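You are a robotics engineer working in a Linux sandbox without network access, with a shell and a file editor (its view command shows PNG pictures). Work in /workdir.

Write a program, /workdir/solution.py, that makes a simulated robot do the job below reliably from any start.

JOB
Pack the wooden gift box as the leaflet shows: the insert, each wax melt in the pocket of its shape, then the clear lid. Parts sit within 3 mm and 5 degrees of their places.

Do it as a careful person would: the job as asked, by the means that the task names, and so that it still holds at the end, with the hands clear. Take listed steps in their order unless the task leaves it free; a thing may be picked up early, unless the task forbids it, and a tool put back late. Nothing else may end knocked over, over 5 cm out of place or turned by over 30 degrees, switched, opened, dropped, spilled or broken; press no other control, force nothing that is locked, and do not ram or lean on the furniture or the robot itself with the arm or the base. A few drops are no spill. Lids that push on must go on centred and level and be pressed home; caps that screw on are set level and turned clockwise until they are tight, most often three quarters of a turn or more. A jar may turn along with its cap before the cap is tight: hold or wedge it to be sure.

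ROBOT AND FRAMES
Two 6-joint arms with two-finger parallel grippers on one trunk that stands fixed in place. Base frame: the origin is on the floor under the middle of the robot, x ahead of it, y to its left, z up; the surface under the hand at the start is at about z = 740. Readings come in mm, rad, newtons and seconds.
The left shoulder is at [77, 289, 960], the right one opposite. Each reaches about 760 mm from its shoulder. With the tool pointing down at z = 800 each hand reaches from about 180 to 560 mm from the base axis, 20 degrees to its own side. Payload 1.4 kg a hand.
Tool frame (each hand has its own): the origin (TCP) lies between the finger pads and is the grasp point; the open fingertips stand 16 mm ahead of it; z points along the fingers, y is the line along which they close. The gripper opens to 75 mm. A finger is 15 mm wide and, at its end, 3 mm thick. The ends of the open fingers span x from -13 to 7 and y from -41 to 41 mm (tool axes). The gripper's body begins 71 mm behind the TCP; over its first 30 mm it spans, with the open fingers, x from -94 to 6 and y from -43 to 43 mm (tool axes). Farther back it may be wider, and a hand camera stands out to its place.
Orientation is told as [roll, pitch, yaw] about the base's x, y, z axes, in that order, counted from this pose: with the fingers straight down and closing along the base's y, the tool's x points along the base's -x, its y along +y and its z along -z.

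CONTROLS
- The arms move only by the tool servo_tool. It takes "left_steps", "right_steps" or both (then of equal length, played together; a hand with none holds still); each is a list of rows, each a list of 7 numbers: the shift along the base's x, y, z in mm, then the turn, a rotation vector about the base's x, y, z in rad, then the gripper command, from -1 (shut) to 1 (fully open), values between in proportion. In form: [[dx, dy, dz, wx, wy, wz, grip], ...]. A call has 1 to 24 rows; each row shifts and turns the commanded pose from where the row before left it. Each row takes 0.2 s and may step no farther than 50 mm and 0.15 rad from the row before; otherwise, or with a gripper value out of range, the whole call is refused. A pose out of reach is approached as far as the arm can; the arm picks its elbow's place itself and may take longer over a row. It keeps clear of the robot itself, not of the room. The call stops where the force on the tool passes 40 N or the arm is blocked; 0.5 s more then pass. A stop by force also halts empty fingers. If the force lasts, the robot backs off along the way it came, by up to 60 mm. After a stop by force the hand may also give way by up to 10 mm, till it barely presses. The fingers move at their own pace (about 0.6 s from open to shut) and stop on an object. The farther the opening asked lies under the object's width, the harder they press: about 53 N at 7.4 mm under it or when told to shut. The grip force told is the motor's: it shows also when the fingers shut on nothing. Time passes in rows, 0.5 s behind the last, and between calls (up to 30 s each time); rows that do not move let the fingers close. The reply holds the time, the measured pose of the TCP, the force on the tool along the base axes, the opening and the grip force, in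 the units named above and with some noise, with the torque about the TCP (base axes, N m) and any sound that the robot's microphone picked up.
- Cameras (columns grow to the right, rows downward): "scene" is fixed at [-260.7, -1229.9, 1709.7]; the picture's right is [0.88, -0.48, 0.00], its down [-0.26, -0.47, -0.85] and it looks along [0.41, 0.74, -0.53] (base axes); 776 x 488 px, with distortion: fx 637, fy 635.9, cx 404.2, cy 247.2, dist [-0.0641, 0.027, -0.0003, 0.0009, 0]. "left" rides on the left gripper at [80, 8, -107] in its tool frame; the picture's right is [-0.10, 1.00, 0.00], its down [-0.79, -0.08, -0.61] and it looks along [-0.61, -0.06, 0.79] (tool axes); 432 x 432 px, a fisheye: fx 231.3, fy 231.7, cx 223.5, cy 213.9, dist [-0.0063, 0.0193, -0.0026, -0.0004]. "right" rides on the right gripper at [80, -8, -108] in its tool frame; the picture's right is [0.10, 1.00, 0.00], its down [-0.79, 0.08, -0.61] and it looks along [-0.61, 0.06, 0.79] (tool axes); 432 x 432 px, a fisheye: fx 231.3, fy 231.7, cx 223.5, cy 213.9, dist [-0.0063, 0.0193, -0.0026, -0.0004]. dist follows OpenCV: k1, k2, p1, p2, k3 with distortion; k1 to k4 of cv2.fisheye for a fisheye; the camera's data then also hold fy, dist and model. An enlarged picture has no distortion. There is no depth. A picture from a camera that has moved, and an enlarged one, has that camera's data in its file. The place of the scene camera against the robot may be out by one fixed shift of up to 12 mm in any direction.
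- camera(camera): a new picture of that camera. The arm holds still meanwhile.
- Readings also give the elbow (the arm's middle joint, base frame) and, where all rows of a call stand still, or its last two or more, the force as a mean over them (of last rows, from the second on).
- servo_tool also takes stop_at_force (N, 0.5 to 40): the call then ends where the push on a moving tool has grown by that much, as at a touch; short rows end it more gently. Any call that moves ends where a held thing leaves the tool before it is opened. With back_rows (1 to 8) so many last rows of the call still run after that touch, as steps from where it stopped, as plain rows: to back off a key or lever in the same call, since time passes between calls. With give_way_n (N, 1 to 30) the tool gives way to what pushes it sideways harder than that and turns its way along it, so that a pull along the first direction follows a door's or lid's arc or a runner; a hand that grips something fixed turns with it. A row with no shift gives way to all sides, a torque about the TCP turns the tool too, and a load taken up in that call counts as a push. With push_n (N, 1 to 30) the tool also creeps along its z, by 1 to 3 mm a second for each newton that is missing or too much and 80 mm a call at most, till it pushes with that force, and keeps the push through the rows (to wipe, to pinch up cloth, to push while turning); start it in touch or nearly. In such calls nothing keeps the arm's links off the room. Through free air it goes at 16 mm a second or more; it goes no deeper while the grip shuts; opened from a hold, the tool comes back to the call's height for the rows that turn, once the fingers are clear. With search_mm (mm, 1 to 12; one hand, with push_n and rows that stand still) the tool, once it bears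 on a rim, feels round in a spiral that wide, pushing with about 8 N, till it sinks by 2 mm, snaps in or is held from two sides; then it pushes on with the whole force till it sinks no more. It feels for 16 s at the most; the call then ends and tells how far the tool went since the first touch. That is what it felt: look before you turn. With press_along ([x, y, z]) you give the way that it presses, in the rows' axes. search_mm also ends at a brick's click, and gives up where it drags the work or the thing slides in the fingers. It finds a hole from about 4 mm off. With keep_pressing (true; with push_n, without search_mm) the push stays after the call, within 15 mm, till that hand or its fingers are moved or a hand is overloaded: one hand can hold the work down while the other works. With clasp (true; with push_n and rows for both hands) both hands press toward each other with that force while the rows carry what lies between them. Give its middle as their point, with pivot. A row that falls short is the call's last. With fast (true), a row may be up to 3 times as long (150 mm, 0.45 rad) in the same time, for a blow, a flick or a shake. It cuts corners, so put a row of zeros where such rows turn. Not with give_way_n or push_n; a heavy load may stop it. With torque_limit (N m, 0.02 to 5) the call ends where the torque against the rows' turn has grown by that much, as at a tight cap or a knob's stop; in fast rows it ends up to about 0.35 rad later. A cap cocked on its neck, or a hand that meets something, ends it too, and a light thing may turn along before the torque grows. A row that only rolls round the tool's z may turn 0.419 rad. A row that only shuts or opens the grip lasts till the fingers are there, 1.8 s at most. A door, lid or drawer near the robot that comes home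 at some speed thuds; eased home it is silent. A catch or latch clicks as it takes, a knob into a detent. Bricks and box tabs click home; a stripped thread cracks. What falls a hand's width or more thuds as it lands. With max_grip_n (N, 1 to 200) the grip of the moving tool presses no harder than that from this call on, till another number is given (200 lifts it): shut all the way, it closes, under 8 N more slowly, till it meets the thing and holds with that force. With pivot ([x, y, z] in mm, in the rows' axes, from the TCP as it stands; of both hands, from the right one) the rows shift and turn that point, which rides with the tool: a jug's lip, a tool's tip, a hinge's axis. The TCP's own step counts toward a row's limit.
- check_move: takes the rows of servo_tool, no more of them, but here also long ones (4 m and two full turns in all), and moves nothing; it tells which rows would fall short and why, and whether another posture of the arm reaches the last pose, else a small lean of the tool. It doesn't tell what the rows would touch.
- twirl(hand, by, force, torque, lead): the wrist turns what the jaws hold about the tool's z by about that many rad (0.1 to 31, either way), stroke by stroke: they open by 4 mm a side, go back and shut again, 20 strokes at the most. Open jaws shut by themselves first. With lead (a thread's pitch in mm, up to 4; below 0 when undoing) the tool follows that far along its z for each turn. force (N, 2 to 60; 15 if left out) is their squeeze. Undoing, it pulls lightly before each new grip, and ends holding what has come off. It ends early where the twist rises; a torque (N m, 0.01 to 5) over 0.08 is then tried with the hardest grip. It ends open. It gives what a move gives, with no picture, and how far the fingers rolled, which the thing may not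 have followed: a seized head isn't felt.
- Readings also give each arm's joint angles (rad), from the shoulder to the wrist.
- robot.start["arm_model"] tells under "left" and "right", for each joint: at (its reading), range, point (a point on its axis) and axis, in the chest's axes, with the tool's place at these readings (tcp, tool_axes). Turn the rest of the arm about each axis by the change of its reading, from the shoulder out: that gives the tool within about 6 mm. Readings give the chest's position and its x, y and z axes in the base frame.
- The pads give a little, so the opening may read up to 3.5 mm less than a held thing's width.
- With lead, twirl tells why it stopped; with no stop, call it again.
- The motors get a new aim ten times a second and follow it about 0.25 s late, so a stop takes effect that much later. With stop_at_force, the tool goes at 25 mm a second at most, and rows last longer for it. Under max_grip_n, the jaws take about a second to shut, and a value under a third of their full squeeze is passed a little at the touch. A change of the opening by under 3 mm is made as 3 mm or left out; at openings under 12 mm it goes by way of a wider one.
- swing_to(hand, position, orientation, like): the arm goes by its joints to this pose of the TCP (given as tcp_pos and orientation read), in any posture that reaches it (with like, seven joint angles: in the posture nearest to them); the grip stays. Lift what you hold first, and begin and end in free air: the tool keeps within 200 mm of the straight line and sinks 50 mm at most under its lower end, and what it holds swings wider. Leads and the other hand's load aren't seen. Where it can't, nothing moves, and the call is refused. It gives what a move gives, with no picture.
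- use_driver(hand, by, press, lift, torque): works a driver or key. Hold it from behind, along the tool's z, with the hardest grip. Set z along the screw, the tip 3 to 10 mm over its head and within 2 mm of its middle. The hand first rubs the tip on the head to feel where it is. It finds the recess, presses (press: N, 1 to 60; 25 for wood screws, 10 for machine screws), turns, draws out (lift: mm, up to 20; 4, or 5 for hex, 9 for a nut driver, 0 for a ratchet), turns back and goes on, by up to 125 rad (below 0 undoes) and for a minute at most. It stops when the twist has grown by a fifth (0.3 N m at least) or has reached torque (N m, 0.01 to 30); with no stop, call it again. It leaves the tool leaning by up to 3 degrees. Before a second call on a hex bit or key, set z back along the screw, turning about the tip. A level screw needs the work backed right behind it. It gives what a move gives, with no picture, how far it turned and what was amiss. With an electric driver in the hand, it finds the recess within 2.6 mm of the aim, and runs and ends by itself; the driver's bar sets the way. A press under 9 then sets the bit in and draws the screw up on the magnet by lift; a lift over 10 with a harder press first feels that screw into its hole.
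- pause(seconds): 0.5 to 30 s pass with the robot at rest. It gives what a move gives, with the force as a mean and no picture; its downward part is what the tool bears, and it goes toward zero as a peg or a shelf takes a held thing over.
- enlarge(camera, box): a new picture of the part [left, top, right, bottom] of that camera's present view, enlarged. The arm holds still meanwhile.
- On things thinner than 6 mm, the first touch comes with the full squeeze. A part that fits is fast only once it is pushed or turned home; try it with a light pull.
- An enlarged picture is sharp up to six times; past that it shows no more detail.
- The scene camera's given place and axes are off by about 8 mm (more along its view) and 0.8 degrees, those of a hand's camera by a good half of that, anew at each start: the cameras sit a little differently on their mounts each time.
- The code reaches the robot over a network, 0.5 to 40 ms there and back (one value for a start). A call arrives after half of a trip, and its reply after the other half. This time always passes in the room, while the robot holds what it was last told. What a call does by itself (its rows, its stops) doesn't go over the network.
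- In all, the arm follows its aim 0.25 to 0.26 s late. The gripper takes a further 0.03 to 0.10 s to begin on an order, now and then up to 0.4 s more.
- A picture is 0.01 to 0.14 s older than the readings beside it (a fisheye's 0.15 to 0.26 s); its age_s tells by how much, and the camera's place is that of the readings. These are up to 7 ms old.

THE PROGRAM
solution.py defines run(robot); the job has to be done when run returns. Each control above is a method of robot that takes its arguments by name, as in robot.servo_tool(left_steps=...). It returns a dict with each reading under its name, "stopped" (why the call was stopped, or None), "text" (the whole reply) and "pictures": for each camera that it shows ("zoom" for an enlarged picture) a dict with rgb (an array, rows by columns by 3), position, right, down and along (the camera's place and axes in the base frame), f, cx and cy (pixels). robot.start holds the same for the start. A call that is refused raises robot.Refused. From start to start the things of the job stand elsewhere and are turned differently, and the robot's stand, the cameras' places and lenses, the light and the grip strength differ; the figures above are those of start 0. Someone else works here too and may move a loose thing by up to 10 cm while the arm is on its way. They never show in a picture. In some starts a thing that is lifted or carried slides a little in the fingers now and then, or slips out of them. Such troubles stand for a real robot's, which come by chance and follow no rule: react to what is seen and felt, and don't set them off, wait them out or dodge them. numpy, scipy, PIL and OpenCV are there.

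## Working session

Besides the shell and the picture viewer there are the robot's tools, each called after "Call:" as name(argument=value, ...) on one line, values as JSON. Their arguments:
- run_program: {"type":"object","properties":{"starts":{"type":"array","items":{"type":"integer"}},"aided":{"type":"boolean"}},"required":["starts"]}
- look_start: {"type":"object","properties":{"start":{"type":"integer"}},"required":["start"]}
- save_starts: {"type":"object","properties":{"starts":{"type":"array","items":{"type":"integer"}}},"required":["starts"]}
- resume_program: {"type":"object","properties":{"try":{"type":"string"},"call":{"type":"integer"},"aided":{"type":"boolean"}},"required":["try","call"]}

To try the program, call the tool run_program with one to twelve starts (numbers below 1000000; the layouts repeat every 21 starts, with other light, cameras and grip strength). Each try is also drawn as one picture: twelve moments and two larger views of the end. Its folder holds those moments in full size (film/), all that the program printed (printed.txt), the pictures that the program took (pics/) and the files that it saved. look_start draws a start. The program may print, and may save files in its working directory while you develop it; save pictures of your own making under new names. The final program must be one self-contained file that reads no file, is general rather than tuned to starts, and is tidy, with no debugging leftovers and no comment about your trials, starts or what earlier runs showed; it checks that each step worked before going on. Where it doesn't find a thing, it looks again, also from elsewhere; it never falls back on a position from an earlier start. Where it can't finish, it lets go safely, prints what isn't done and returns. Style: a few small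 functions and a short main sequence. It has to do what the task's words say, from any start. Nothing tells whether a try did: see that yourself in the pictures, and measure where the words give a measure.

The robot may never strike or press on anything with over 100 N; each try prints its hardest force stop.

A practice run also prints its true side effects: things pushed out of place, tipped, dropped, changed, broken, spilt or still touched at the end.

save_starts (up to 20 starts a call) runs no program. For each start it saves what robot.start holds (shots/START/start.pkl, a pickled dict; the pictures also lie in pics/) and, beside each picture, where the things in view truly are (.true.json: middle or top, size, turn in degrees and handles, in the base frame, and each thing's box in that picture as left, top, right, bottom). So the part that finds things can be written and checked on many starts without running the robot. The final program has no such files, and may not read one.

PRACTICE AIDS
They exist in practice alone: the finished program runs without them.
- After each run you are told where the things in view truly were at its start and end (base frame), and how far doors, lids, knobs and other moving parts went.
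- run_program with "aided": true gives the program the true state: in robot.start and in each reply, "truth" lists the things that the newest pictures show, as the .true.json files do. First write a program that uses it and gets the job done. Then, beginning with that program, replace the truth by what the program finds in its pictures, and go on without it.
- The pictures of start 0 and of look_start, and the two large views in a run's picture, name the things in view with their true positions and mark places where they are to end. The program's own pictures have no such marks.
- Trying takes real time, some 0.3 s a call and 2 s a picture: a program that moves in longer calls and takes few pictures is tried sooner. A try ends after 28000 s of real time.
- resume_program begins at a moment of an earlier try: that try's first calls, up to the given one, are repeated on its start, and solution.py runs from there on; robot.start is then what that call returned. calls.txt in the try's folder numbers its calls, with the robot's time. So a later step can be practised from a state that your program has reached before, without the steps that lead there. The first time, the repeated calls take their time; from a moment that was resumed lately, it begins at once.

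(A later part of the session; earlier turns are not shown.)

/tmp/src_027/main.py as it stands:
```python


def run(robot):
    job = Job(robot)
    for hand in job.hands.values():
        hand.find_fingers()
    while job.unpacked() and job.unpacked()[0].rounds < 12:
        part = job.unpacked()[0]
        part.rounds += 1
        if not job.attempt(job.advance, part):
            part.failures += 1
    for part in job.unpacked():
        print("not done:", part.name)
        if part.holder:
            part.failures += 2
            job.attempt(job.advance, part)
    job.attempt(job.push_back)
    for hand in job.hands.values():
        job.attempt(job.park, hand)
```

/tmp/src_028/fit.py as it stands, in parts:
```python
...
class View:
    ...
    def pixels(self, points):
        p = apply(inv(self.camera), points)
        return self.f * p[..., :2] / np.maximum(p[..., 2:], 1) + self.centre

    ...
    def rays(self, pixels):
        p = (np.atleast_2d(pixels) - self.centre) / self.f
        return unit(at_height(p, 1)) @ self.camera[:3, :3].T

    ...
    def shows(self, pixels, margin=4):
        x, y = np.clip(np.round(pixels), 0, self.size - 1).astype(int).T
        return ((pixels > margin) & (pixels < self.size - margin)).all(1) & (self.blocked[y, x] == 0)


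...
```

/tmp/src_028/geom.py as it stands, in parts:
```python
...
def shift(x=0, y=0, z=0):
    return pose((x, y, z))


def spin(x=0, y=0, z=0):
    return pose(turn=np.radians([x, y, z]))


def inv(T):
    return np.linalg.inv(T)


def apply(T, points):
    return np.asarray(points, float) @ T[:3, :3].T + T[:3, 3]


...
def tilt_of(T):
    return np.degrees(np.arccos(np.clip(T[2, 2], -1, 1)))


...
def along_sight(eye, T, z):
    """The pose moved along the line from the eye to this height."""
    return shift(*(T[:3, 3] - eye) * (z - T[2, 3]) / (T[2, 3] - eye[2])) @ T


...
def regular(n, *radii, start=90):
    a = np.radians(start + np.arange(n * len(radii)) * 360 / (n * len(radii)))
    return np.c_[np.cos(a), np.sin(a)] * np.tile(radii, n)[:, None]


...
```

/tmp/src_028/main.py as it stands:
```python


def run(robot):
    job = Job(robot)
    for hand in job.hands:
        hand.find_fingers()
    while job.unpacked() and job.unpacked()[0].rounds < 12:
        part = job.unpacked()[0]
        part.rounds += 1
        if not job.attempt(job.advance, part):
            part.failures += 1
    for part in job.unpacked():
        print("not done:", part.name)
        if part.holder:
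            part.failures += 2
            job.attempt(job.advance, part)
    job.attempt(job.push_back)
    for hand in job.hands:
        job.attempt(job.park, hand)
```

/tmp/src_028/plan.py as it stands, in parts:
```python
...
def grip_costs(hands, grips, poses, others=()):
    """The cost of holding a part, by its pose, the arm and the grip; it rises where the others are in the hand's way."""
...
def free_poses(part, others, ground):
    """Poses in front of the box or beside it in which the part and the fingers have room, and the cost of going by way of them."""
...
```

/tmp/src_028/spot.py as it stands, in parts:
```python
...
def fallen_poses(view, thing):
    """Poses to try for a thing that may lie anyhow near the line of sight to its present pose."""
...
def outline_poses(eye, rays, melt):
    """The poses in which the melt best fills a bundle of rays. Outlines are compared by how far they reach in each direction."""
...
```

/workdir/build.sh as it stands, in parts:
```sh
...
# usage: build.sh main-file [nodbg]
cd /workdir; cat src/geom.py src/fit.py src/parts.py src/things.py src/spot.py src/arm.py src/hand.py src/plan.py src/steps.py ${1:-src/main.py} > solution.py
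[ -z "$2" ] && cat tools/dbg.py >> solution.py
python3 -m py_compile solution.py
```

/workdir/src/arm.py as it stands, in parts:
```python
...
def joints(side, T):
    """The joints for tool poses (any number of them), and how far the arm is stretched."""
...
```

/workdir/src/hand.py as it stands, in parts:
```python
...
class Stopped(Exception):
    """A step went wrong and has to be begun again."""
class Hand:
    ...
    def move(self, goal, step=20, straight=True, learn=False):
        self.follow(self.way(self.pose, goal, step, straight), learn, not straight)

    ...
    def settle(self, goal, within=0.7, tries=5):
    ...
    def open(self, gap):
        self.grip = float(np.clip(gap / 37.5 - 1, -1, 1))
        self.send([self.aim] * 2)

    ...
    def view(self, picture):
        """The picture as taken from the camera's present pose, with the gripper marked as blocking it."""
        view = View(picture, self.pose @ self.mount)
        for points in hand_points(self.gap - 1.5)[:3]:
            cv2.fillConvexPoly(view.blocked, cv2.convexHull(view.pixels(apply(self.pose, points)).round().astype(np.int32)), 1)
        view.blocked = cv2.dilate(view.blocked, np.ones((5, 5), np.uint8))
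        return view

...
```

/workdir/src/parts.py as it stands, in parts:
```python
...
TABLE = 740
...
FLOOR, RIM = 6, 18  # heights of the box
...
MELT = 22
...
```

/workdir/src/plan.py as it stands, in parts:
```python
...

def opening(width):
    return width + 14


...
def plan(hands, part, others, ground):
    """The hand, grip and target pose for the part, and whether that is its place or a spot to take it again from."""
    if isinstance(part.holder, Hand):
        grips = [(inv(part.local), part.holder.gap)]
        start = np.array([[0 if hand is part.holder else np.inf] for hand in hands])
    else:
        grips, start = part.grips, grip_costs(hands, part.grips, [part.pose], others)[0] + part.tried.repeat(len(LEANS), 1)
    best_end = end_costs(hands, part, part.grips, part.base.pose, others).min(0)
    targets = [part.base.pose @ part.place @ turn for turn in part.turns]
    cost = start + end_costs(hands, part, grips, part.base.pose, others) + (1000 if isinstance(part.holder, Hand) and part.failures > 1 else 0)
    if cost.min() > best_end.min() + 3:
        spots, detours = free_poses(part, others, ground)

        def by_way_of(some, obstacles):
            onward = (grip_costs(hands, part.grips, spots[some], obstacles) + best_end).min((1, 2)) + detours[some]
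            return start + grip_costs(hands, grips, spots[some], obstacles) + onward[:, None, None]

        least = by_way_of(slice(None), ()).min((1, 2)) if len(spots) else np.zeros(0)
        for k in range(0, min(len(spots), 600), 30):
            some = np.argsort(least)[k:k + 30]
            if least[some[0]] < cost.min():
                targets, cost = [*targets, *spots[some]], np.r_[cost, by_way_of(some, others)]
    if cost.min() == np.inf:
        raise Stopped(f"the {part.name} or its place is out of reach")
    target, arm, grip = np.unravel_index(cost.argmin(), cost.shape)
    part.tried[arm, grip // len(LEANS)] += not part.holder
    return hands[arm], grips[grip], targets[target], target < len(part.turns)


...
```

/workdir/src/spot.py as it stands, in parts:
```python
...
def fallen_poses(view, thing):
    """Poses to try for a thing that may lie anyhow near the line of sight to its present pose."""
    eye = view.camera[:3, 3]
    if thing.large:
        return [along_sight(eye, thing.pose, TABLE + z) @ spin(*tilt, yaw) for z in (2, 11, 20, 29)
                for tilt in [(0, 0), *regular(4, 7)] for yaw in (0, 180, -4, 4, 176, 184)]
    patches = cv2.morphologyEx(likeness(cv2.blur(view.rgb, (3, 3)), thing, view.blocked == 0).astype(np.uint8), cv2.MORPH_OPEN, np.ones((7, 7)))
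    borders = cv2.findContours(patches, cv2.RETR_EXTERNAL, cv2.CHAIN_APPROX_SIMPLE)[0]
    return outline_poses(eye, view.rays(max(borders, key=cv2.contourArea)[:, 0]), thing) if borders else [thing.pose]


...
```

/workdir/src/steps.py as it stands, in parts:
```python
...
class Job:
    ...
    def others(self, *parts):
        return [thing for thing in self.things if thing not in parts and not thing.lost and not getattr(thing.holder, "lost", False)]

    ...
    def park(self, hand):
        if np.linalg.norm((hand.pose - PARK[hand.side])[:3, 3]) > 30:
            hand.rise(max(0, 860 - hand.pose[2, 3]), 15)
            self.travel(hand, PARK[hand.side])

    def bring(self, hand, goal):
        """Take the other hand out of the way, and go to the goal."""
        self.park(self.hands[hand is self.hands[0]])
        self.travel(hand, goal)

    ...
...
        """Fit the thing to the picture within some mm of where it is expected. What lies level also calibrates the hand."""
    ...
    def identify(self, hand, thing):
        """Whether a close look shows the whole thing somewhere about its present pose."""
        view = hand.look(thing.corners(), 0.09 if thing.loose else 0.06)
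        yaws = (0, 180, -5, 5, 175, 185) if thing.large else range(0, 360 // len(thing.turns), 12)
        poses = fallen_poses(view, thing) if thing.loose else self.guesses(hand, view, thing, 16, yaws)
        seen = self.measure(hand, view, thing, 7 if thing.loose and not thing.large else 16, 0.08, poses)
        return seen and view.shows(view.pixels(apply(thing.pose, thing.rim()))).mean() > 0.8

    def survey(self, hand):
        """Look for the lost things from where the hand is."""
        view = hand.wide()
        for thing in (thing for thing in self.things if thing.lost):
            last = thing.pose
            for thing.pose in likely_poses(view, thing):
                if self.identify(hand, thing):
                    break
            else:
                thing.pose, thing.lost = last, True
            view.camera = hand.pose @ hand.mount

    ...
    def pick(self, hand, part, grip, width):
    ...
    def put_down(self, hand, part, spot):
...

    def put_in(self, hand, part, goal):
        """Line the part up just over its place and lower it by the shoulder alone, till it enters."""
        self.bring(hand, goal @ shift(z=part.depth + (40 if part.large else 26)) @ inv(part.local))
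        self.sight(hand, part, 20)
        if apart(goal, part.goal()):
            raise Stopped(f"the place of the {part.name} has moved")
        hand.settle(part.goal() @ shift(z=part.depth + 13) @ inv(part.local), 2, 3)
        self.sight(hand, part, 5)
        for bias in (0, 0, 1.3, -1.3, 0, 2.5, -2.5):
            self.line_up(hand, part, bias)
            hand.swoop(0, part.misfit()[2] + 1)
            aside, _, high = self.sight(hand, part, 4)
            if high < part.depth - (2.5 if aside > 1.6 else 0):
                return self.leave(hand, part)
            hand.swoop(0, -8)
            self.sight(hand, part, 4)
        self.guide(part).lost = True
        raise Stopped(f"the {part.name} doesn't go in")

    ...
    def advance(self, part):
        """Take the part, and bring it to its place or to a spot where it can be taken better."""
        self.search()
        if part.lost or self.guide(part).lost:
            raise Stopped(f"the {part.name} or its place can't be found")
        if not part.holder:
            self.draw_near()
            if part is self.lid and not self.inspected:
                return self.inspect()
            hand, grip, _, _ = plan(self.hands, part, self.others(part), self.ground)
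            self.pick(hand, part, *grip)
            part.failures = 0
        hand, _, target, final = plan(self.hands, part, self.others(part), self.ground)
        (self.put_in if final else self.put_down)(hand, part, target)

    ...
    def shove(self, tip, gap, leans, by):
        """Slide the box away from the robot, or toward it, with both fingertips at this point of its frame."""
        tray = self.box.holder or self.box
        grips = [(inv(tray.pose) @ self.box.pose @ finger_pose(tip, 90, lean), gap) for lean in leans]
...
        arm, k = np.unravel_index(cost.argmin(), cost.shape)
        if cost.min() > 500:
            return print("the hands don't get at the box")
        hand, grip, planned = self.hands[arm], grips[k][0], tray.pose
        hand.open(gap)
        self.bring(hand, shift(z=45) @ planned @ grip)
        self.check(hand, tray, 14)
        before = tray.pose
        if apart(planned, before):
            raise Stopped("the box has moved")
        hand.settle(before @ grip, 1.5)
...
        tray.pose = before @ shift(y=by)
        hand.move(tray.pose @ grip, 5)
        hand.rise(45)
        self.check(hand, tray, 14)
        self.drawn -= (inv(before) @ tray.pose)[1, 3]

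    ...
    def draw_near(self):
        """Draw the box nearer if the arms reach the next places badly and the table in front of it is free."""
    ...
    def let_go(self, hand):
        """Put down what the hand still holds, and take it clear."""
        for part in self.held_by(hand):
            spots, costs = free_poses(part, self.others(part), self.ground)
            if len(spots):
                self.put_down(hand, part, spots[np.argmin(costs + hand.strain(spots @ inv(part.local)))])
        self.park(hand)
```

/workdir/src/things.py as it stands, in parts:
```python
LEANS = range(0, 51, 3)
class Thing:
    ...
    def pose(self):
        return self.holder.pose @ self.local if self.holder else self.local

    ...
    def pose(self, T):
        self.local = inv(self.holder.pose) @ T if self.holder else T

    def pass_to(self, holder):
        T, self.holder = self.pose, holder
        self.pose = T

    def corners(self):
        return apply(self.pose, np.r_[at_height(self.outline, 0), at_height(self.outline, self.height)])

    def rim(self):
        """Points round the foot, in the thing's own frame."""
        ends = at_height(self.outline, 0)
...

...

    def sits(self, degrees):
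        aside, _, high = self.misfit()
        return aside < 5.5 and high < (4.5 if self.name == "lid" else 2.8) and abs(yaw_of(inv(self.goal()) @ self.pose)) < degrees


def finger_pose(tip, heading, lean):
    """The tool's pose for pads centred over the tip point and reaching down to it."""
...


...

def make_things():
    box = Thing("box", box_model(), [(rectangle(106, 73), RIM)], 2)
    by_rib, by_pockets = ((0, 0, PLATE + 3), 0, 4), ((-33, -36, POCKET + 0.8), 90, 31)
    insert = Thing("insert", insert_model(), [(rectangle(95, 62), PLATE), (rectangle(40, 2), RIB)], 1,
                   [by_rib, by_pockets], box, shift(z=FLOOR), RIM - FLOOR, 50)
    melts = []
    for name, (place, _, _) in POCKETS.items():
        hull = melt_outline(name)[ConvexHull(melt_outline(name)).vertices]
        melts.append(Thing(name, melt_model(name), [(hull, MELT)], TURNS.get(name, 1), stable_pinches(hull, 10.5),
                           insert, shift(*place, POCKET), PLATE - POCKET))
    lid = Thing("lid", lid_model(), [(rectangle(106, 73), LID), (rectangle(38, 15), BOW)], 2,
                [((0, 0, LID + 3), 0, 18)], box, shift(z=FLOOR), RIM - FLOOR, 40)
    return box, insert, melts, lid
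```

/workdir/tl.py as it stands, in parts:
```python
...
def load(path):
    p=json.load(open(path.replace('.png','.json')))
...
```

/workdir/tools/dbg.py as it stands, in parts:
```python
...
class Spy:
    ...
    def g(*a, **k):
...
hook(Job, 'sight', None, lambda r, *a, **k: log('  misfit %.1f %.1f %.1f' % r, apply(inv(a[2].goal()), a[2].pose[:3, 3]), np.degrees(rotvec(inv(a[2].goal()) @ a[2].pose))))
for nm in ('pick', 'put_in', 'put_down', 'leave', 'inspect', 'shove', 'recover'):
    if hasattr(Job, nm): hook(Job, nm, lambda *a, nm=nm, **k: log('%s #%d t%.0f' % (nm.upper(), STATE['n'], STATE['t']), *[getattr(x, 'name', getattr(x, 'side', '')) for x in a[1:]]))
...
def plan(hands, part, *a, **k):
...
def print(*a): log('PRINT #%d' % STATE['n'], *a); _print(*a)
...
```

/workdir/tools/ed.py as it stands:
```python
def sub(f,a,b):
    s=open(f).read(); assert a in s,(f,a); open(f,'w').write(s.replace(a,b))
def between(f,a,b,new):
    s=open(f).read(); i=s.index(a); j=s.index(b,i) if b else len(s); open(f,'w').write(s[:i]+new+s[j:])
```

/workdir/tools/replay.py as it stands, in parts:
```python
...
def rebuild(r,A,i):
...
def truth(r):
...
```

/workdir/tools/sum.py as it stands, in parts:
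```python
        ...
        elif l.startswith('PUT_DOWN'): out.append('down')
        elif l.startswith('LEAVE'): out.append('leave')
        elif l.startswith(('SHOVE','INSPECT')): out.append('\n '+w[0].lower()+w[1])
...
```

View /workdir/v/f.png

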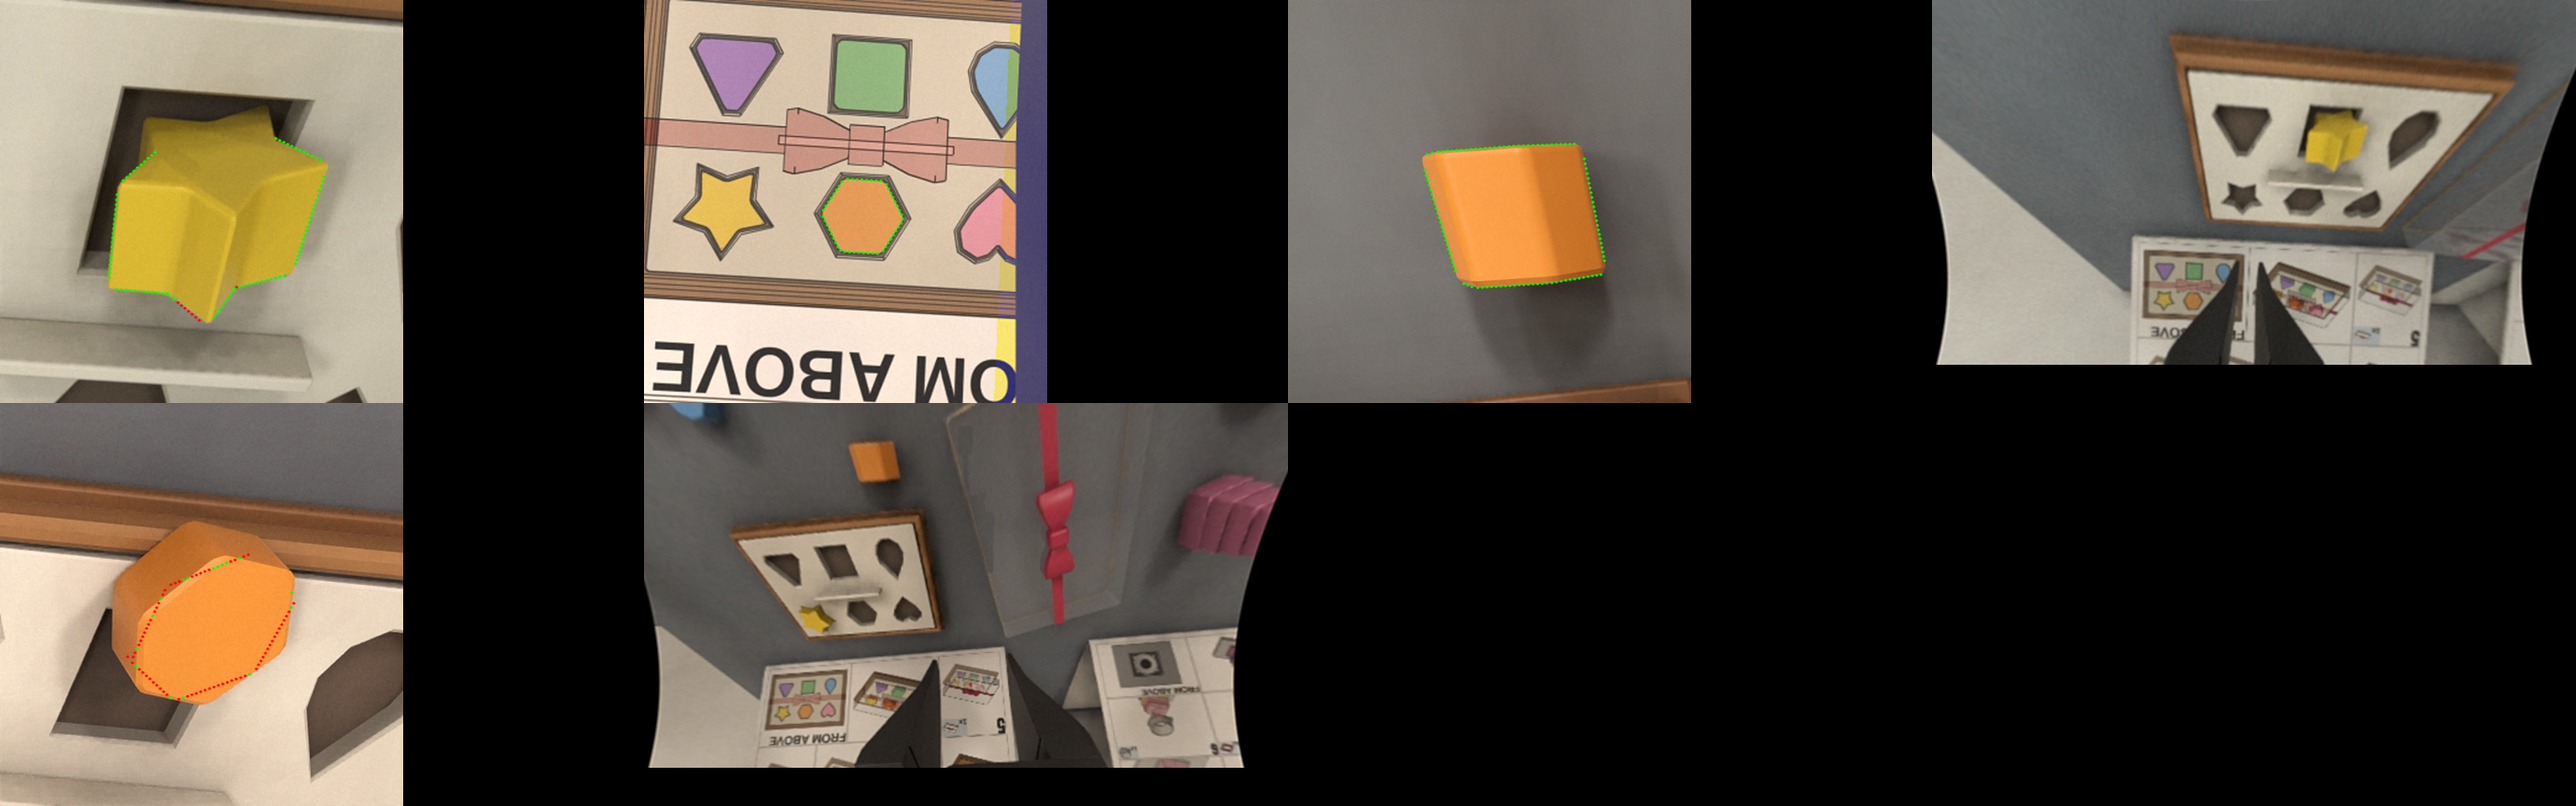

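```bash
cd /workdir && PYTHONPATH=tools python3 - <<'E'
from ed import *
sub('src/plan.py','''def opening(width):''','''def cheapest(cost, what):
    """The index of the least cost."""
    if not cost.size or cost.min() > 900:
        raise Stopped(f"the hands don't get at {what}")
    return np.unravel_index(cost.argmin(), cost.shape)


def opening(width):''')
sub('src/plan.py','''(1000 if isinstance(part.holder, Hand) and part.failures > 1 else 0)''','''(300 if isinstance(part.holder, Hand) and part.failures > 1 else 0)''')
between('src/plan.py','    if cost.min() == np.inf:','    part.tried[arm','''    target, arm, grip = cheapest(cost, f"the {part.name} or its place")
''')
sub('src/plan.py','''    arm, k = np.unravel_index(cost.argmin(), cost.shape)
''','''    arm, k = np.unravel_index(cost.argmin(), cost.shape)
''')
sub('src/steps.py','''        arm, k = np.unravel_index(cost.argmin(), cost.shape)
        if cost.min() > 500:
            return print("the hands don't get at the box")
''','''        if cost.min() > 500:
            return print("the hands don't get at the box")
        arm, k = cheapest(cost, "the box")
''')
sub('src/things.py','''    def sits(self, degrees):''','''    def on_side(self):
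        """Whether this is a melt that stands on its side, or is held by its faces."""
        return not self.large and (abs(self.local[1, 2]) > 0.7 if self.holder else tilt_of(self.pose) > 52)

    def sits(self, degrees):''')
sub('src/things.py','''def make_things():''','''def face_grips(melt):
    """Ways to pinch a melt that stands on its side, from above."""
    up = melt.pose[2, :2]
    upright = shift(z=MELT / 2) @ spin(z=np.degrees(np.arctan2(up[0], -up[1]))) @ spin(x=90)
    return [(upright @ finger_pose((0, 0, 3), heading, lean), MELT) for heading in (0, 180) for lean in LEANS]


def make_things():''')
sub('src/steps.py','''    def put_in(self, hand, part, goal):''','''    def put_aside(self, hand, part):
        """Put the held part on a free spot. A melt that is held by its faces is tipped there, so that it falls flat."""
        spots, detours = free_poses(part, self.others(part), self.ground)
        tipped = [shift(z=24) @ spin(x=way) @ finger_pose((0, 0, 3), 0, 10) for way in (52, -52)]
        grips = [(grip, hand.gap) for grip in (tipped if part.on_side() else [inv(part.local)])]
        spot, k = cheapest(grip_costs([hand], grips, spots, self.others(part))[:, 0] + detours[:, None], "a free spot")
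        if not part.on_side():
            return self.put_down(hand, part, spots[spot])
        self.bring(hand, shift(z=35) @ spots[spot] @ tipped[k])
        hand.settle(spots[spot] @ tipped[k], 2, 2)
        part.pass_to(None)
        part.lost = True
        hand.open(MELT + 18)
        hand.move(hand.pose @ shift(z=-40), 8)

    def lay_flat(self, melt):
        if not melt.holder:
            grips = face_grips(melt)
            arm, k = cheapest(grip_costs(self.hands, grips, [melt.pose], self.others(melt))[0], f"the {melt.name}")
            self.pick(self.hands[arm], melt, *grips[k])
        self.put_aside(melt.holder, melt)

    def put_in(self, hand, part, goal):''')
sub('src/steps.py','''        if not part.holder:
            self.draw_near()''','''        if part.on_side():
            return self.lay_flat(part)
        if not part.holder:
            self.draw_near()''')
between('src/steps.py','            spots, costs = free_poses(part, self.others(part), self.ground)','        self.park(hand)\n','''            self.put_aside(hand, part)
''')
between('src/steps.py','        seen = self.measure(hand, view, thing, 7 if','    def survey','''        seen = self.measure(hand, view, thing, 9 if thing.loose and not thing.large else 16, 0.08, poses)
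        x, _, z = thing.corners().mean(0)
        on_table = TABLE - 5 < z < TABLE + 70 and (not self.ground or x < self.ground[0] + 115)  # the leaflet behind it shows the parts too
        return seen and on_table and view.shows(view.pixels(apply(thing.pose, thing.rim()))).mean() > 0.8

''')
sub('src/spot.py','''    return outline_poses(eye, view.rays(max(borders, key=cv2.contourArea)[:, 0]), thing) if borders else [thing.pose]''','''    on_box = along_sight(eye, thing.pose @ shift(z=0.6 * MELT), TABLE + RIM + MELT / 2)
    poses = [on_box @ spin(*tilt) @ spin(z=yaw) @ shift(z=-MELT / 2) for tilt in [(0, 0), *regular(6, 20)] for yaw in range(0, 360 // len(thing.turns), 15)]
    return (outline_poses(eye, view.rays(max(borders, key=cv2.contourArea)[:, 0]), thing) if borders else []) + poses''')
sub('tools/dbg.py',"'shove', 'recover')","'shove', 'recover', 'lay_flat', 'put_aside')")
sub('tools/sum.py',"    elif l.startswith('LEAVE')","    elif l.startswith('PUT_ASIDE'): out.append('ASIDE')\n        elif l.startswith('LEAVE')")
E
cat > /tmp/q.py <<'E'
import sys; sys.path.insert(0,'/workdir/tools')
from replay import *
for run,ns in (('032_start43',(125,)),('032_start45',(189,197,201,203,210,211)),('032_start51',(227,))):
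    A=pickle.load(open(f'/workdir/runs/{run}/rec.pkl','rb'))
    for i,r in enumerate(A):
        if r['n'] in ns and 'found' in r:
            job,h,v,t=rebuild(r,A,i); t.loose=True; c=time.time(); ok=job.measure(h,v,t,9,0.08,fallen_poses(v,t)); f,T,_=L['r']; t0=truth(r)
            print(run,r['n'],'%.2f'%f,apply(T,(0,0,11)),t0['centre'],'tilt %.0f'%tilt_of(T),'%.1fs'%(time.time()-c))
            if ok and t.on_side() and run!='032_start45':
                job.ground=(*job.box.pose[:2,3],300); g=face_grips(t); c=grip_costs(job.hands,g,[t.pose],job.others(t))[0]; arm,k=cheapest(c,''); G=t.pose@g[k][0]
                print('  grip',arm,k,c.min(),G[:3,3],'z',G[:3,2].round(2).tolist(),'y',G[:3,1].round(2).tolist())
                h=job.hands[arm]; spots,det=free_poses(t,job.others(t),job.ground); tipped=[shift(z=24) @ spin(x=way) @ finger_pose((0, 0, 3), 0, 10) for way in (52, -52)]
                c=grip_costs([h],[(x,22) for x in tipped],spots,job.others(t))[:,0]+det[:,None]; s,k=cheapest(c,''); G=spots[s]@tipped[k]; print('  tip',c.min(),G[:3,3],G[:3,2].round(2).tolist(),h.joints(G))
E
python3 /tmp/q.py
```

```text
032_start43 125 0.89 [485.4 -73.8 763.1] [484.0, -72.0, 765.0] tilt 92 1.5s
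  grip 1 20 0.2573507656193354 [486.4 -76.  782.9] z [-0.06, 0.15, -0.99] y [-0.98, -0.2, 0.03]
  tip 3.6377368670183614 [390.1 -57.6 776.2] [-0.24, 0.76, -0.61] (array([ 0.3,  1. ,  1.5,  0.6,  0.9, -0.1]), np.float64(412.33128125665047))
032_start45 189 0.82 [461.  -23.8 769.9] [461.0, -26.0, 769.0] tilt 2 1.7s
032_start45 197 0.84 [466.3 -27.1 764.5] [461.0, -26.0, 769.0] tilt 3 1.4s
032_start45 201 0.91 [469.8 -26.8 767. ] [461.0, -26.0, 769.0] tilt 3 1.7s
032_start45 203 0.34 [457.1 -17.  769.2] [461.0, -26.0, 769.0] tilt 18 1.7s
032_start45 210 0.80 [462.8 -23.5 765.3] [461.0, -26.0, 769.0] tilt 3 1.8s
032_start45 211 1.00 [ 891.9 -127.9  678.8] [461.0, -26.0, 769.0] tilt 60 0.4s
032_start51 227 1.00 [360.2  99.7 754.9] [358.0, 100.0, 757.0] tilt 90 1.0s
  grip 1 21 0.05779566572653774 [360.   96.8 774.9] z [0.01, 0.21, -0.98] y [-1.0, 0.05, -0.0]
  tip 3.476344809596142 [334.2  97.2 776.2] [-0.43, 0.67, -0.61] (array([0.7, 1.1, 1.2, 0.7, 0.9, 0.1]), np.float64(457.83952553669354))
```

```bash
cd /workdir && ./build.sh && wc -l src/*.py solution.py && cat build.sh && ls runs | tail -8
```

```text
    45 src/arm.py
   230 src/fit.py
   105 src/geom.py
   232 src/hand.py
    14 src/main.py
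    89 src/parts.py
    89 src/plan.py
    84 src/spot.py
   395 src/steps.py
   101 src/things.py
  1461 solution.py
  2845 total
#!/bin/sh
# usage: build.sh main-file [nodbg]
cd /workdir; cat src/geom.py src/fit.py src/parts.py src/things.py src/spot.py src/arm.py src/hand.py src/plan.py src/steps.py ${1:-src/main.py} > solution.py
[ -z "$2" ] && cat tools/dbg.py >> solution.py
python3 -m py_compile solution.py
030_start28
030_start31
030_start33
031_start25
032_start43
032_start45
032_start46
032_start51
```

```bash
cd /workdir && cat src/main.py && cat src/steps.py
```

```text
def run(robot):
    job = Job(robot)
    for hand in job.hands:
        hand.find_fingers()
    for _ in range(3):
        job.pack()
        if job.attempt(job.finish) and not job.unpacked():
            break
    for hand in 2 * job.hands:
        job.attempt(job.let_go, hand)
    for part in job.unpacked():
        print("not done:", part.name)


# ---------------------------------------------------------------- the steps

PARK = {side: shift(290, 390 * sign, 940) @ spin(z=-15 * sign) @ DOWN for side, sign in SIDE.items()}
LOOKOUTS = [(arm, shift(x, y * sign, 930) @ spin(y=-lean) @ DOWN)
            for spots in ([(460, 170, 10), (330, 170, 0)], [(520, 140, 24), (480, 300, 10), (330, 300, 0), (400, 30, 5)])
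            for arm, sign in enumerate(SIDE.values()) for x, y, lean in spots]
HOOKS = {  # where the fingertips draw the box, and their gap, till this part is in: behind the rim, in its pocket, behind the rib
    "insert": ((0, -44, FLOOR + 3), 54), "square": ((0, -31, FLOOR + POCKET + 1.5), 16), "lid": ((0, 22, RIM + 3), 54),
}


class Job:
    def __init__(self, robot):
        self.robot, self.hands = robot, [Hand(robot, side) for side in SIDE]
        self.box, self.insert, self.melts, self.lid = make_things()
        self.things = [self.box, self.insert, self.lid, *self.melts]
        self.ground, self.drawn, self.inspected = None, 0, False

    def others(self, *parts):
        return [thing for thing in self.things if thing not in parts and not thing.lost and not getattr(thing.holder, "lost", False)]

    def held_by(self, holder):
        return [thing for thing in self.things if thing.holder is holder]

    def guide(self, part):
        """The thing by which the part's place is seen."""
        return self.box if part is self.insert else self.insert

    def unpacked(self):
        riders = self.held_by(self.insert)
        return [part for part in (self.insert, *self.melts, self.lid) if (self.box if part is self.insert else part) not in riders]

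    # ---- moving

    def travel(self, hand, goal):
        """Go to the goal, high enough to pass over everything, and higher beside the job's own stretch of the table."""
        load = self.held_by(hand)
        points = np.concatenate([*hand_points(hand.gap), *(apply(thing.local, thing.rim()) for thing in load)])
        _, middle, width = self.ground or (0, 0, 0)
        room = 38 if any(thing.large for thing in load) else 20
        for top in min(hand.pose[2, 3], goal[2, 3]) + np.arange(0, 151, 10):
            A, B = (shift(z=max(0, top - T[2, 3])) @ T for T in (hand.pose, goal))
            path = placed(np.array([hand.tool(links) for links in hand.way(A, B, 15, False)]), points)
            lowest = TABLE + np.where(np.abs(path[..., 1] - middle) > width + 30, 105, 34)
            if (path[..., 2] > lowest).all() and clearances(path, self.others(*load)).min() > room:
                break
        if top > hand.pose[2, 3] + 2:
            hand.move(A, 12)
        hand.move(B, 22, straight=False)
        if top > goal[2, 3] + 2:
            hand.move(goal, 12)
        hand.distrust(0.08)

    def park(self, hand):
        if np.linalg.norm((hand.pose - PARK[hand.side])[:3, 3]) > 30:
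            hand.rise(max(0, 860 - hand.pose[2, 3]), 15)
            self.travel(hand, PARK[hand.side])

    def bring(self, hand, goal):
        """Take the other hand out of the way, and go to the goal."""
        self.park(self.hands[hand is self.hands[0]])
        self.travel(hand, goal)

    # ---- seeing

    def guesses(self, hand, view, thing, off, yaws):
        """Poses to try for the thing: its own, turned by these angles, and at other heights."""
        if thing.loose:
            poses = [shift(z=z) @ thing.pose for z in ((0, -7, 7) if off > 6 else (0,))]
        else:
            expected = levelled(thing.pose, self.floor(thing))
            steps = round(np.sqrt(hand.sway(expected)[1][2, 2]) / 3.5 - 0.4)
            poses = [along_sight(view.camera[:3, 3], expected, expected[2, 3] + 7 * k) for k in sorted(range(-steps, steps + 1), key=abs)]
        return [T @ spin(z=yaw) for T in poses for yaw in yaws]

    def measure(self, hand, view, thing, off, strict=0, poses=None):
        """Fit the thing to the picture within some mm of where it is expected. What lies level also calibrates the hand."""
        model, floor, eye = thing.model, self.floor(thing), view.camera[:3, 3]
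        for rider in self.held_by(thing):
            model = model.joined(rider.model, rider.local, shown=off > 10)
        others = [(other.model, other.pose) for other in self.others(thing, *self.held_by(thing))]
        poses = poses or self.guesses(hand, view, thing, off, np.array([0, -1, 1, -2, 2]) * off * (0.12 if thing.large else 0.5))

        def prior(T):
            if thing.loose:
                return (T, spread([6, 6, 8], [5, 5, 5])) if off > 4 else (thing.pose, spread([1.5] * 3, [1] * 3))
            centre, doubt = along_sight(eye, levelled(T, T[2, 3]), floor), spread([0, 0, 10], [20, 20, 0])
            doubt[np.ix_(LEVEL, LEVEL)] = hand.sway(centre)[1]
            return centre, doubt

        found, T, left = locate(view, model, poses, off, others, prior)
        if found - strict < (0.64 if thing is self.box else 0.53 if thing is self.insert and self.lid.holder else 0.6):
            return False
        if not thing.loose:
            T = hand.calibrate(T, left, floor)
            view.camera = hand.pose @ hand.mount
        thing.pose, thing.lost = T, False
        return True

    def floor(self, thing):
        """The height on which the thing stands."""
        return TABLE + (FLOOR if thing is self.insert and self.box.holder else 0)

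    def check(self, hand, thing, off):
        """Look at the thing, and again more widely; it counts as lost if it isn't there."""
        for reach in (off, 2 * off, 32):
            if self.measure(hand, hand.look(thing.corners(), reach / 110), thing, reach):
                return
            hand.distrust(0.3)
        thing.lost = thing.holder is not hand
        raise Stopped(f"the {thing.name} isn't where it was")

    def identify(self, hand, thing):
        """Whether a close look shows the whole thing somewhere about its present pose."""
        view = hand.look(thing.corners(), 0.09 if thing.loose else 0.06)
        yaws = (0, 180, -5, 5, 175, 185) if thing.large else range(0, 360 // len(thing.turns), 12)
        poses = fallen_poses(view, thing) if thing.loose else self.guesses(hand, view, thing, 16, yaws)
        seen = self.measure(hand, view, thing, 9 if thing.loose and not thing.large else 16, 0.08, poses)
        x, _, z = thing.corners().mean(0)
        on_table = TABLE - 5 < z < TABLE + 70 and (not self.ground or x < self.ground[0] + 115)  # the leaflet behind it shows the parts too
        return seen and on_table and view.shows(view.pixels(apply(thing.pose, thing.rim()))).mean() > 0.8

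    def survey(self, hand):
        """Look for the lost things from where the hand is."""
        view = hand.wide()
        for thing in (thing for thing in self.things if thing.lost):
            last = thing.pose
            for thing.pose in likely_poses(view, thing):
                if self.identify(hand, thing):
                    break
            else:
                thing.pose, thing.lost = last, True
            view.camera = hand.pose @ hand.mount

    def search(self):
        """Go from one lookout to the next till nothing is lost, first to where a thing was last seen."""
        last_seen = [overlook(self.hands, thing.pose[:3, 3]) for thing in self.things if thing.lost and self.ground]
        for hand, lookout in last_seen + [(self.hands[arm], lookout) for arm, lookout in LOOKOUTS]:
            if any(thing.lost for thing in self.things) and not any(thing.large for thing in self.held_by(hand)):
                self.bring(hand, lookout)
                self.survey(hand)
        for part in self.unpacked():
            part.loose ^= part.lost
        if not self.box.holder and yaw_of(self.box.pose) > 0:
            self.box.pose = self.box.pose @ spin(z=180)
        if not self.ground and not self.box.lost:
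            x, y = self.box.pose[:2, 3]
            self.ground = x, y, max(np.abs(thing.corners()[:, 1] - y).max() for thing in self.others(*self.melts))

    def sight(self, hand, part, off):
        """Measure the part and what it goes into in one picture; gives the part's misfit."""
        guide = self.guide(part)
        view = hand.wide() if part.large else hand.look(apply(part.pose, at_height(rectangle(50, 50), 0)))
        if not self.measure(hand, view, part, 4, strict=0.08):
            self.check(hand, part, 7)
        if not self.measure(hand, view, guide, off):
            self.check(hand, guide, max(off, 8))
        return part.misfit()

    def inspect(self):
        """Look at the filled box from above: measure how it lies round the insert, and see that every melt sits, or else the lid."""
        hand, lookout = overlook(self.hands, self.insert.pose[:3, 3])
        self.bring(hand, lookout)
        self.check(hand, self.insert, 24)
        self.check(hand, self.insert, 4)
        for thing in [self.lid] if self.lid.holder else self.held_by(self.insert):
            nominal, view = thing.local, hand.look(thing.corners())
            seen = self.measure(hand, view, thing, 3, strict=-0.1)
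            if thing is self.box:
                thing.local = levelled(along_sight(apply(inv(self.insert.pose), view.camera[:3, 3]), thing.local, -FLOOR), -FLOOR)
            elif seen and thing.sits(4.5):
                thing.local = nominal
            else:
                thing.pass_to(None)
                thing.lost = not seen
        self.inspected = self.unpacked() == [self.lid]

    # ---- handling

    def pick(self, hand, part, grip, width):
        hand.open(opening(width))
        self.bring(hand, shift(z=45) @ part.pose @ grip)
        planned = part.pose
        self.check(hand, part, 14)
        if apart(planned, part.pose):
            raise Stopped(f"the {part.name} has moved")
        hand.settle(shift(z=18) @ part.pose @ grip, 2)
        for _ in range(4):
            self.check(hand, part, 5)
            if np.linalg.norm((part.pose @ grip - hand.pose)[:3, 3]) < 1.8:
                break
            hand.settle(part.pose @ grip, 1)
        if np.linalg.norm((part.pose @ grip - hand.pose)[:3, 3]) > 5:
            raise Stopped(f"the fingers don't get round the {part.name}")
        self.lift(hand, part, width)

    def lift(self, hand, part, width):
        hand.shut(part.squeeze)
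        if abs(hand.gap - width) > min(6, 0.6 * width):
            raise Stopped(f"the fingers missed the {part.name}")
        part.pass_to(hand)
        part.loose = True
        hand.rise(22)
        self.check(hand, part, 5)

    def put_down(self, hand, part, spot):
        self.bring(hand, shift(z=35) @ spot @ inv(part.local))
        self.measure(hand, hand.look(part.corners()), part, 8)
        hand.settle(spot @ inv(part.local), 1.5, 2)
        part.pass_to(None)
        part.loose, part.tried = False, 0 * part.tried
        hand.open(hand.gap + 12)
        hand.rise(30)
        self.check(hand, part, 8)

    def put_aside(self, hand, part):
        """Put the held part on a free spot. A melt that is held by its faces is tipped there, so that it falls flat."""
        spots, detours = free_poses(part, self.others(part), self.ground)
        tipped = [shift(z=24) @ spin(x=way) @ finger_pose((0, 0, 3), 0, 10) for way in (52, -52)]
        grips = [(grip, hand.gap) for grip in (tipped if part.on_side() else [inv(part.local)])]
        spot, k = cheapest(grip_costs([hand], grips, spots, self.others(part))[:, 0] + detours[:, None], "a free spot")
        if not part.on_side():
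            return self.put_down(hand, part, spots[spot])
        self.bring(hand, shift(z=35) @ spots[spot] @ tipped[k])
        hand.settle(spots[spot] @ tipped[k], 2, 2)
        part.pass_to(None)
        part.lost = True
        hand.open(MELT + 18)
        hand.move(hand.pose @ shift(z=-40), 8)

    def lay_flat(self, melt):
        if not melt.holder:
            grips = face_grips(melt)
            arm, k = cheapest(grip_costs(self.hands, grips, [melt.pose], self.others(melt))[0], f"the {melt.name}")
            self.pick(self.hands[arm], melt, *grips[k])
        self.put_aside(melt.holder, melt)

    def put_in(self, hand, part, goal):
        """Line the part up just over its place and lower it by the shoulder alone, till it enters."""
        self.bring(hand, goal @ shift(z=part.depth + (40 if part.large else 26)) @ inv(part.local))
        self.sight(hand, part, 20)
        if apart(goal, part.goal()):
            raise Stopped(f"the place of the {part.name} has moved")
        hand.settle(part.goal() @ shift(z=part.depth + 13) @ inv(part.local), 2, 3)
        self.sight(hand, part, 5)
        for bias in (0, 0, 1.3, -1.3, 0, 2.5, -2.5):
            self.line_up(hand, part, bias)
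            hand.swoop(0, part.misfit()[2] + 1)
            aside, _, high = self.sight(hand, part, 4)
            if high < part.depth - (2.5 if aside > 1.6 else 0):
                return self.leave(hand, part)
            hand.swoop(0, -8)
            self.sight(hand, part, 4)
        self.guide(part).lost = True
        raise Stopped(f"the {part.name} doesn't go in")

    def line_up(self, hand, part, bias):
        """Correct by the joints' readings and check by eye, till the part hovers right. The bias shifts it along the line of sight."""
        for attempt in range(8):
            mouth = shift(*bias * unit((part.pose - hand.pose @ hand.mount)[:3, 3] * [1, 1, 0])) @ part.goal() @ shift(z=part.depth - 2)
            within = (1.3 if part.large else 0.8) + 0.1 * attempt
            for nudges in range(8):
                change, off = hand.correction(mouth, part)
                if off < within:
                    break
                hand.swoop(change, -10 if part.large else -7.5, learn=True)
            if not nudges:
                break
            self.sight(hand, part, 4)

    def leave(self, hand, part):
        """Let go of the part in its place, and take it out again unless it sinks home."""
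        width = hand.gap
        part.pass_to(None)
        part.pose = part.goal()
        hand.open(width + 12)
        self.sight(hand, part, 4)
        if not part.sits(3.5):
            self.lift(hand, part, width)
            raise Stopped(f"the {part.name} didn't sink home")
        rider = self.box if part is self.insert else part
        rider.local = inv(part.place) if part is self.insert else inv(self.insert.pose) @ part.goal()
        rider.holder, rider.loose = self.insert, True
        self.insert.model, self.insert.loose = insert_model(boxed=True), False
        hand.rise(30)

    def recover(self):
        """After a step that went wrong: bring the hands up, and give up as lost what has left the fingers."""
        self.inspected = False
        for hand in self.hands:
            if hand.grip == -1 and (not self.held_by(hand) or hand.is_empty()):
                for part in self.held_by(hand):
                    part.pass_to(None)
                    part.lost = True
                hand.open(hand.gap + 12)
            if hand.pose[2, 3] < TABLE + 110:
                hand.rise(35)

    def advance(self, part):
        """Take the part, and bring it to its place or to a spot where it can be taken better."""
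        self.search()
        if part.lost or self.guide(part).lost:
            raise Stopped(f"the {part.name} or its place can't be found")
        if part.on_side():
            return self.lay_flat(part)
        if not part.holder:
            self.draw_near()
            if part is self.lid and not self.inspected:
                return self.inspect()
            hand, grip, _, _ = plan(self.hands, part, self.others(part), self.ground)
            self.pick(hand, part, *grip)
            part.failures = 0
        hand, _, target, final = plan(self.hands, part, self.others(part), self.ground)
        (self.put_in if final else self.put_down)(hand, part, target)

    def attempt(self, step, *arguments):
        """Whether the step ran through without a mishap."""
        try:
            step(*arguments)
            return True
        except (Stopped, self.robot.Refused) as trouble:
            print(trouble)
            self.recover()
            return False

    # ---- bringing the box within reach

    def shove(self, tip, gap, leans, by):
        """Slide the box away from the robot, or toward it, with both fingertips at this point of its frame."""
        tray = self.box.holder or self.box
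        grips = [(inv(tray.pose) @ self.box.pose @ finger_pose(tip, 90, lean), gap) for lean in leans]
        cost = grip_costs(self.hands, grips, [tray.pose, tray.pose @ shift(y=by)], self.strays()).sum(0)
        if cost.min() > 500:
            return print("the hands don't get at the box")
        arm, k = cheapest(cost, "the box")
        hand, grip, planned = self.hands[arm], grips[k][0], tray.pose
        hand.open(gap)
        self.bring(hand, shift(z=45) @ planned @ grip)
        self.check(hand, tray, 14)
        before = tray.pose
        if apart(planned, before):
            raise Stopped("the box has moved")
        hand.settle(before @ grip, 1.5)
        hand.move(before @ shift(y=by + 14 * np.sign(by)) @ grip, 5)
        tray.pose = before @ shift(y=by)
        hand.move(tray.pose @ grip, 5)
        hand.rise(45)
        self.check(hand, tray, 14)
        self.drawn -= (inv(before) @ tray.pose)[1, 3]

    def strays(self):
        """What lies round the box, or loose on it."""
        return [thing for thing in self.others(self.box, self.box.holder) if not thing.holder]

    def draw_near(self):
        """Draw the box nearer if the arms reach the next places badly and the table in front of it is free."""
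        def effort(nearer):
            box = shift(-nearer) @ self.box.pose
            return max(end_costs(self.hands, part, part.grips, box if part.large else box @ self.insert.place).min()
                       / (0.7 if part is self.lid else 1.6) for part in self.unpacked()[:-1] or [self.lid])

        if effort(0) < 1.6 or not self.box.holder and self.insert.loose:
            return
        nearer = 0
        while nearer < 170 and effort(nearer) > 1:
            if clearances(apply(shift(-nearer - 10) @ self.box.pose, self.box.rim()), self.strays()).min() < 8:
                break
            nearer += 10
        if nearer > 10:
            hook = next(HOOKS[part.name] for part in self.unpacked() if part.name in HOOKS)
            self.shove(*hook, range(15, 51, 3), -nearer)

    def finish(self):
        """See that the lid sits, and push the box back to where it stood."""
        if not self.unpacked():
            self.search()
            self.inspect()
        if self.drawn > 25 and not self.unpacked():
            self.shove((0, -89, 4), 60, [46], self.drawn)

    def pack(self):
        """Work at the first part that isn't packed, till none is left or one has had its share of tries."""
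        while self.unpacked() and self.unpacked()[0].rounds < 14:
            part = self.unpacked()[0]
            part.rounds += 1
            if not self.attempt(self.advance, part):
                part.failures += 1

    def let_go(self, hand):
        """Put down what the hand still holds, and take it clear."""
        for part in self.held_by(hand):
            self.put_aside(hand, part)
        self.park(hand)
```

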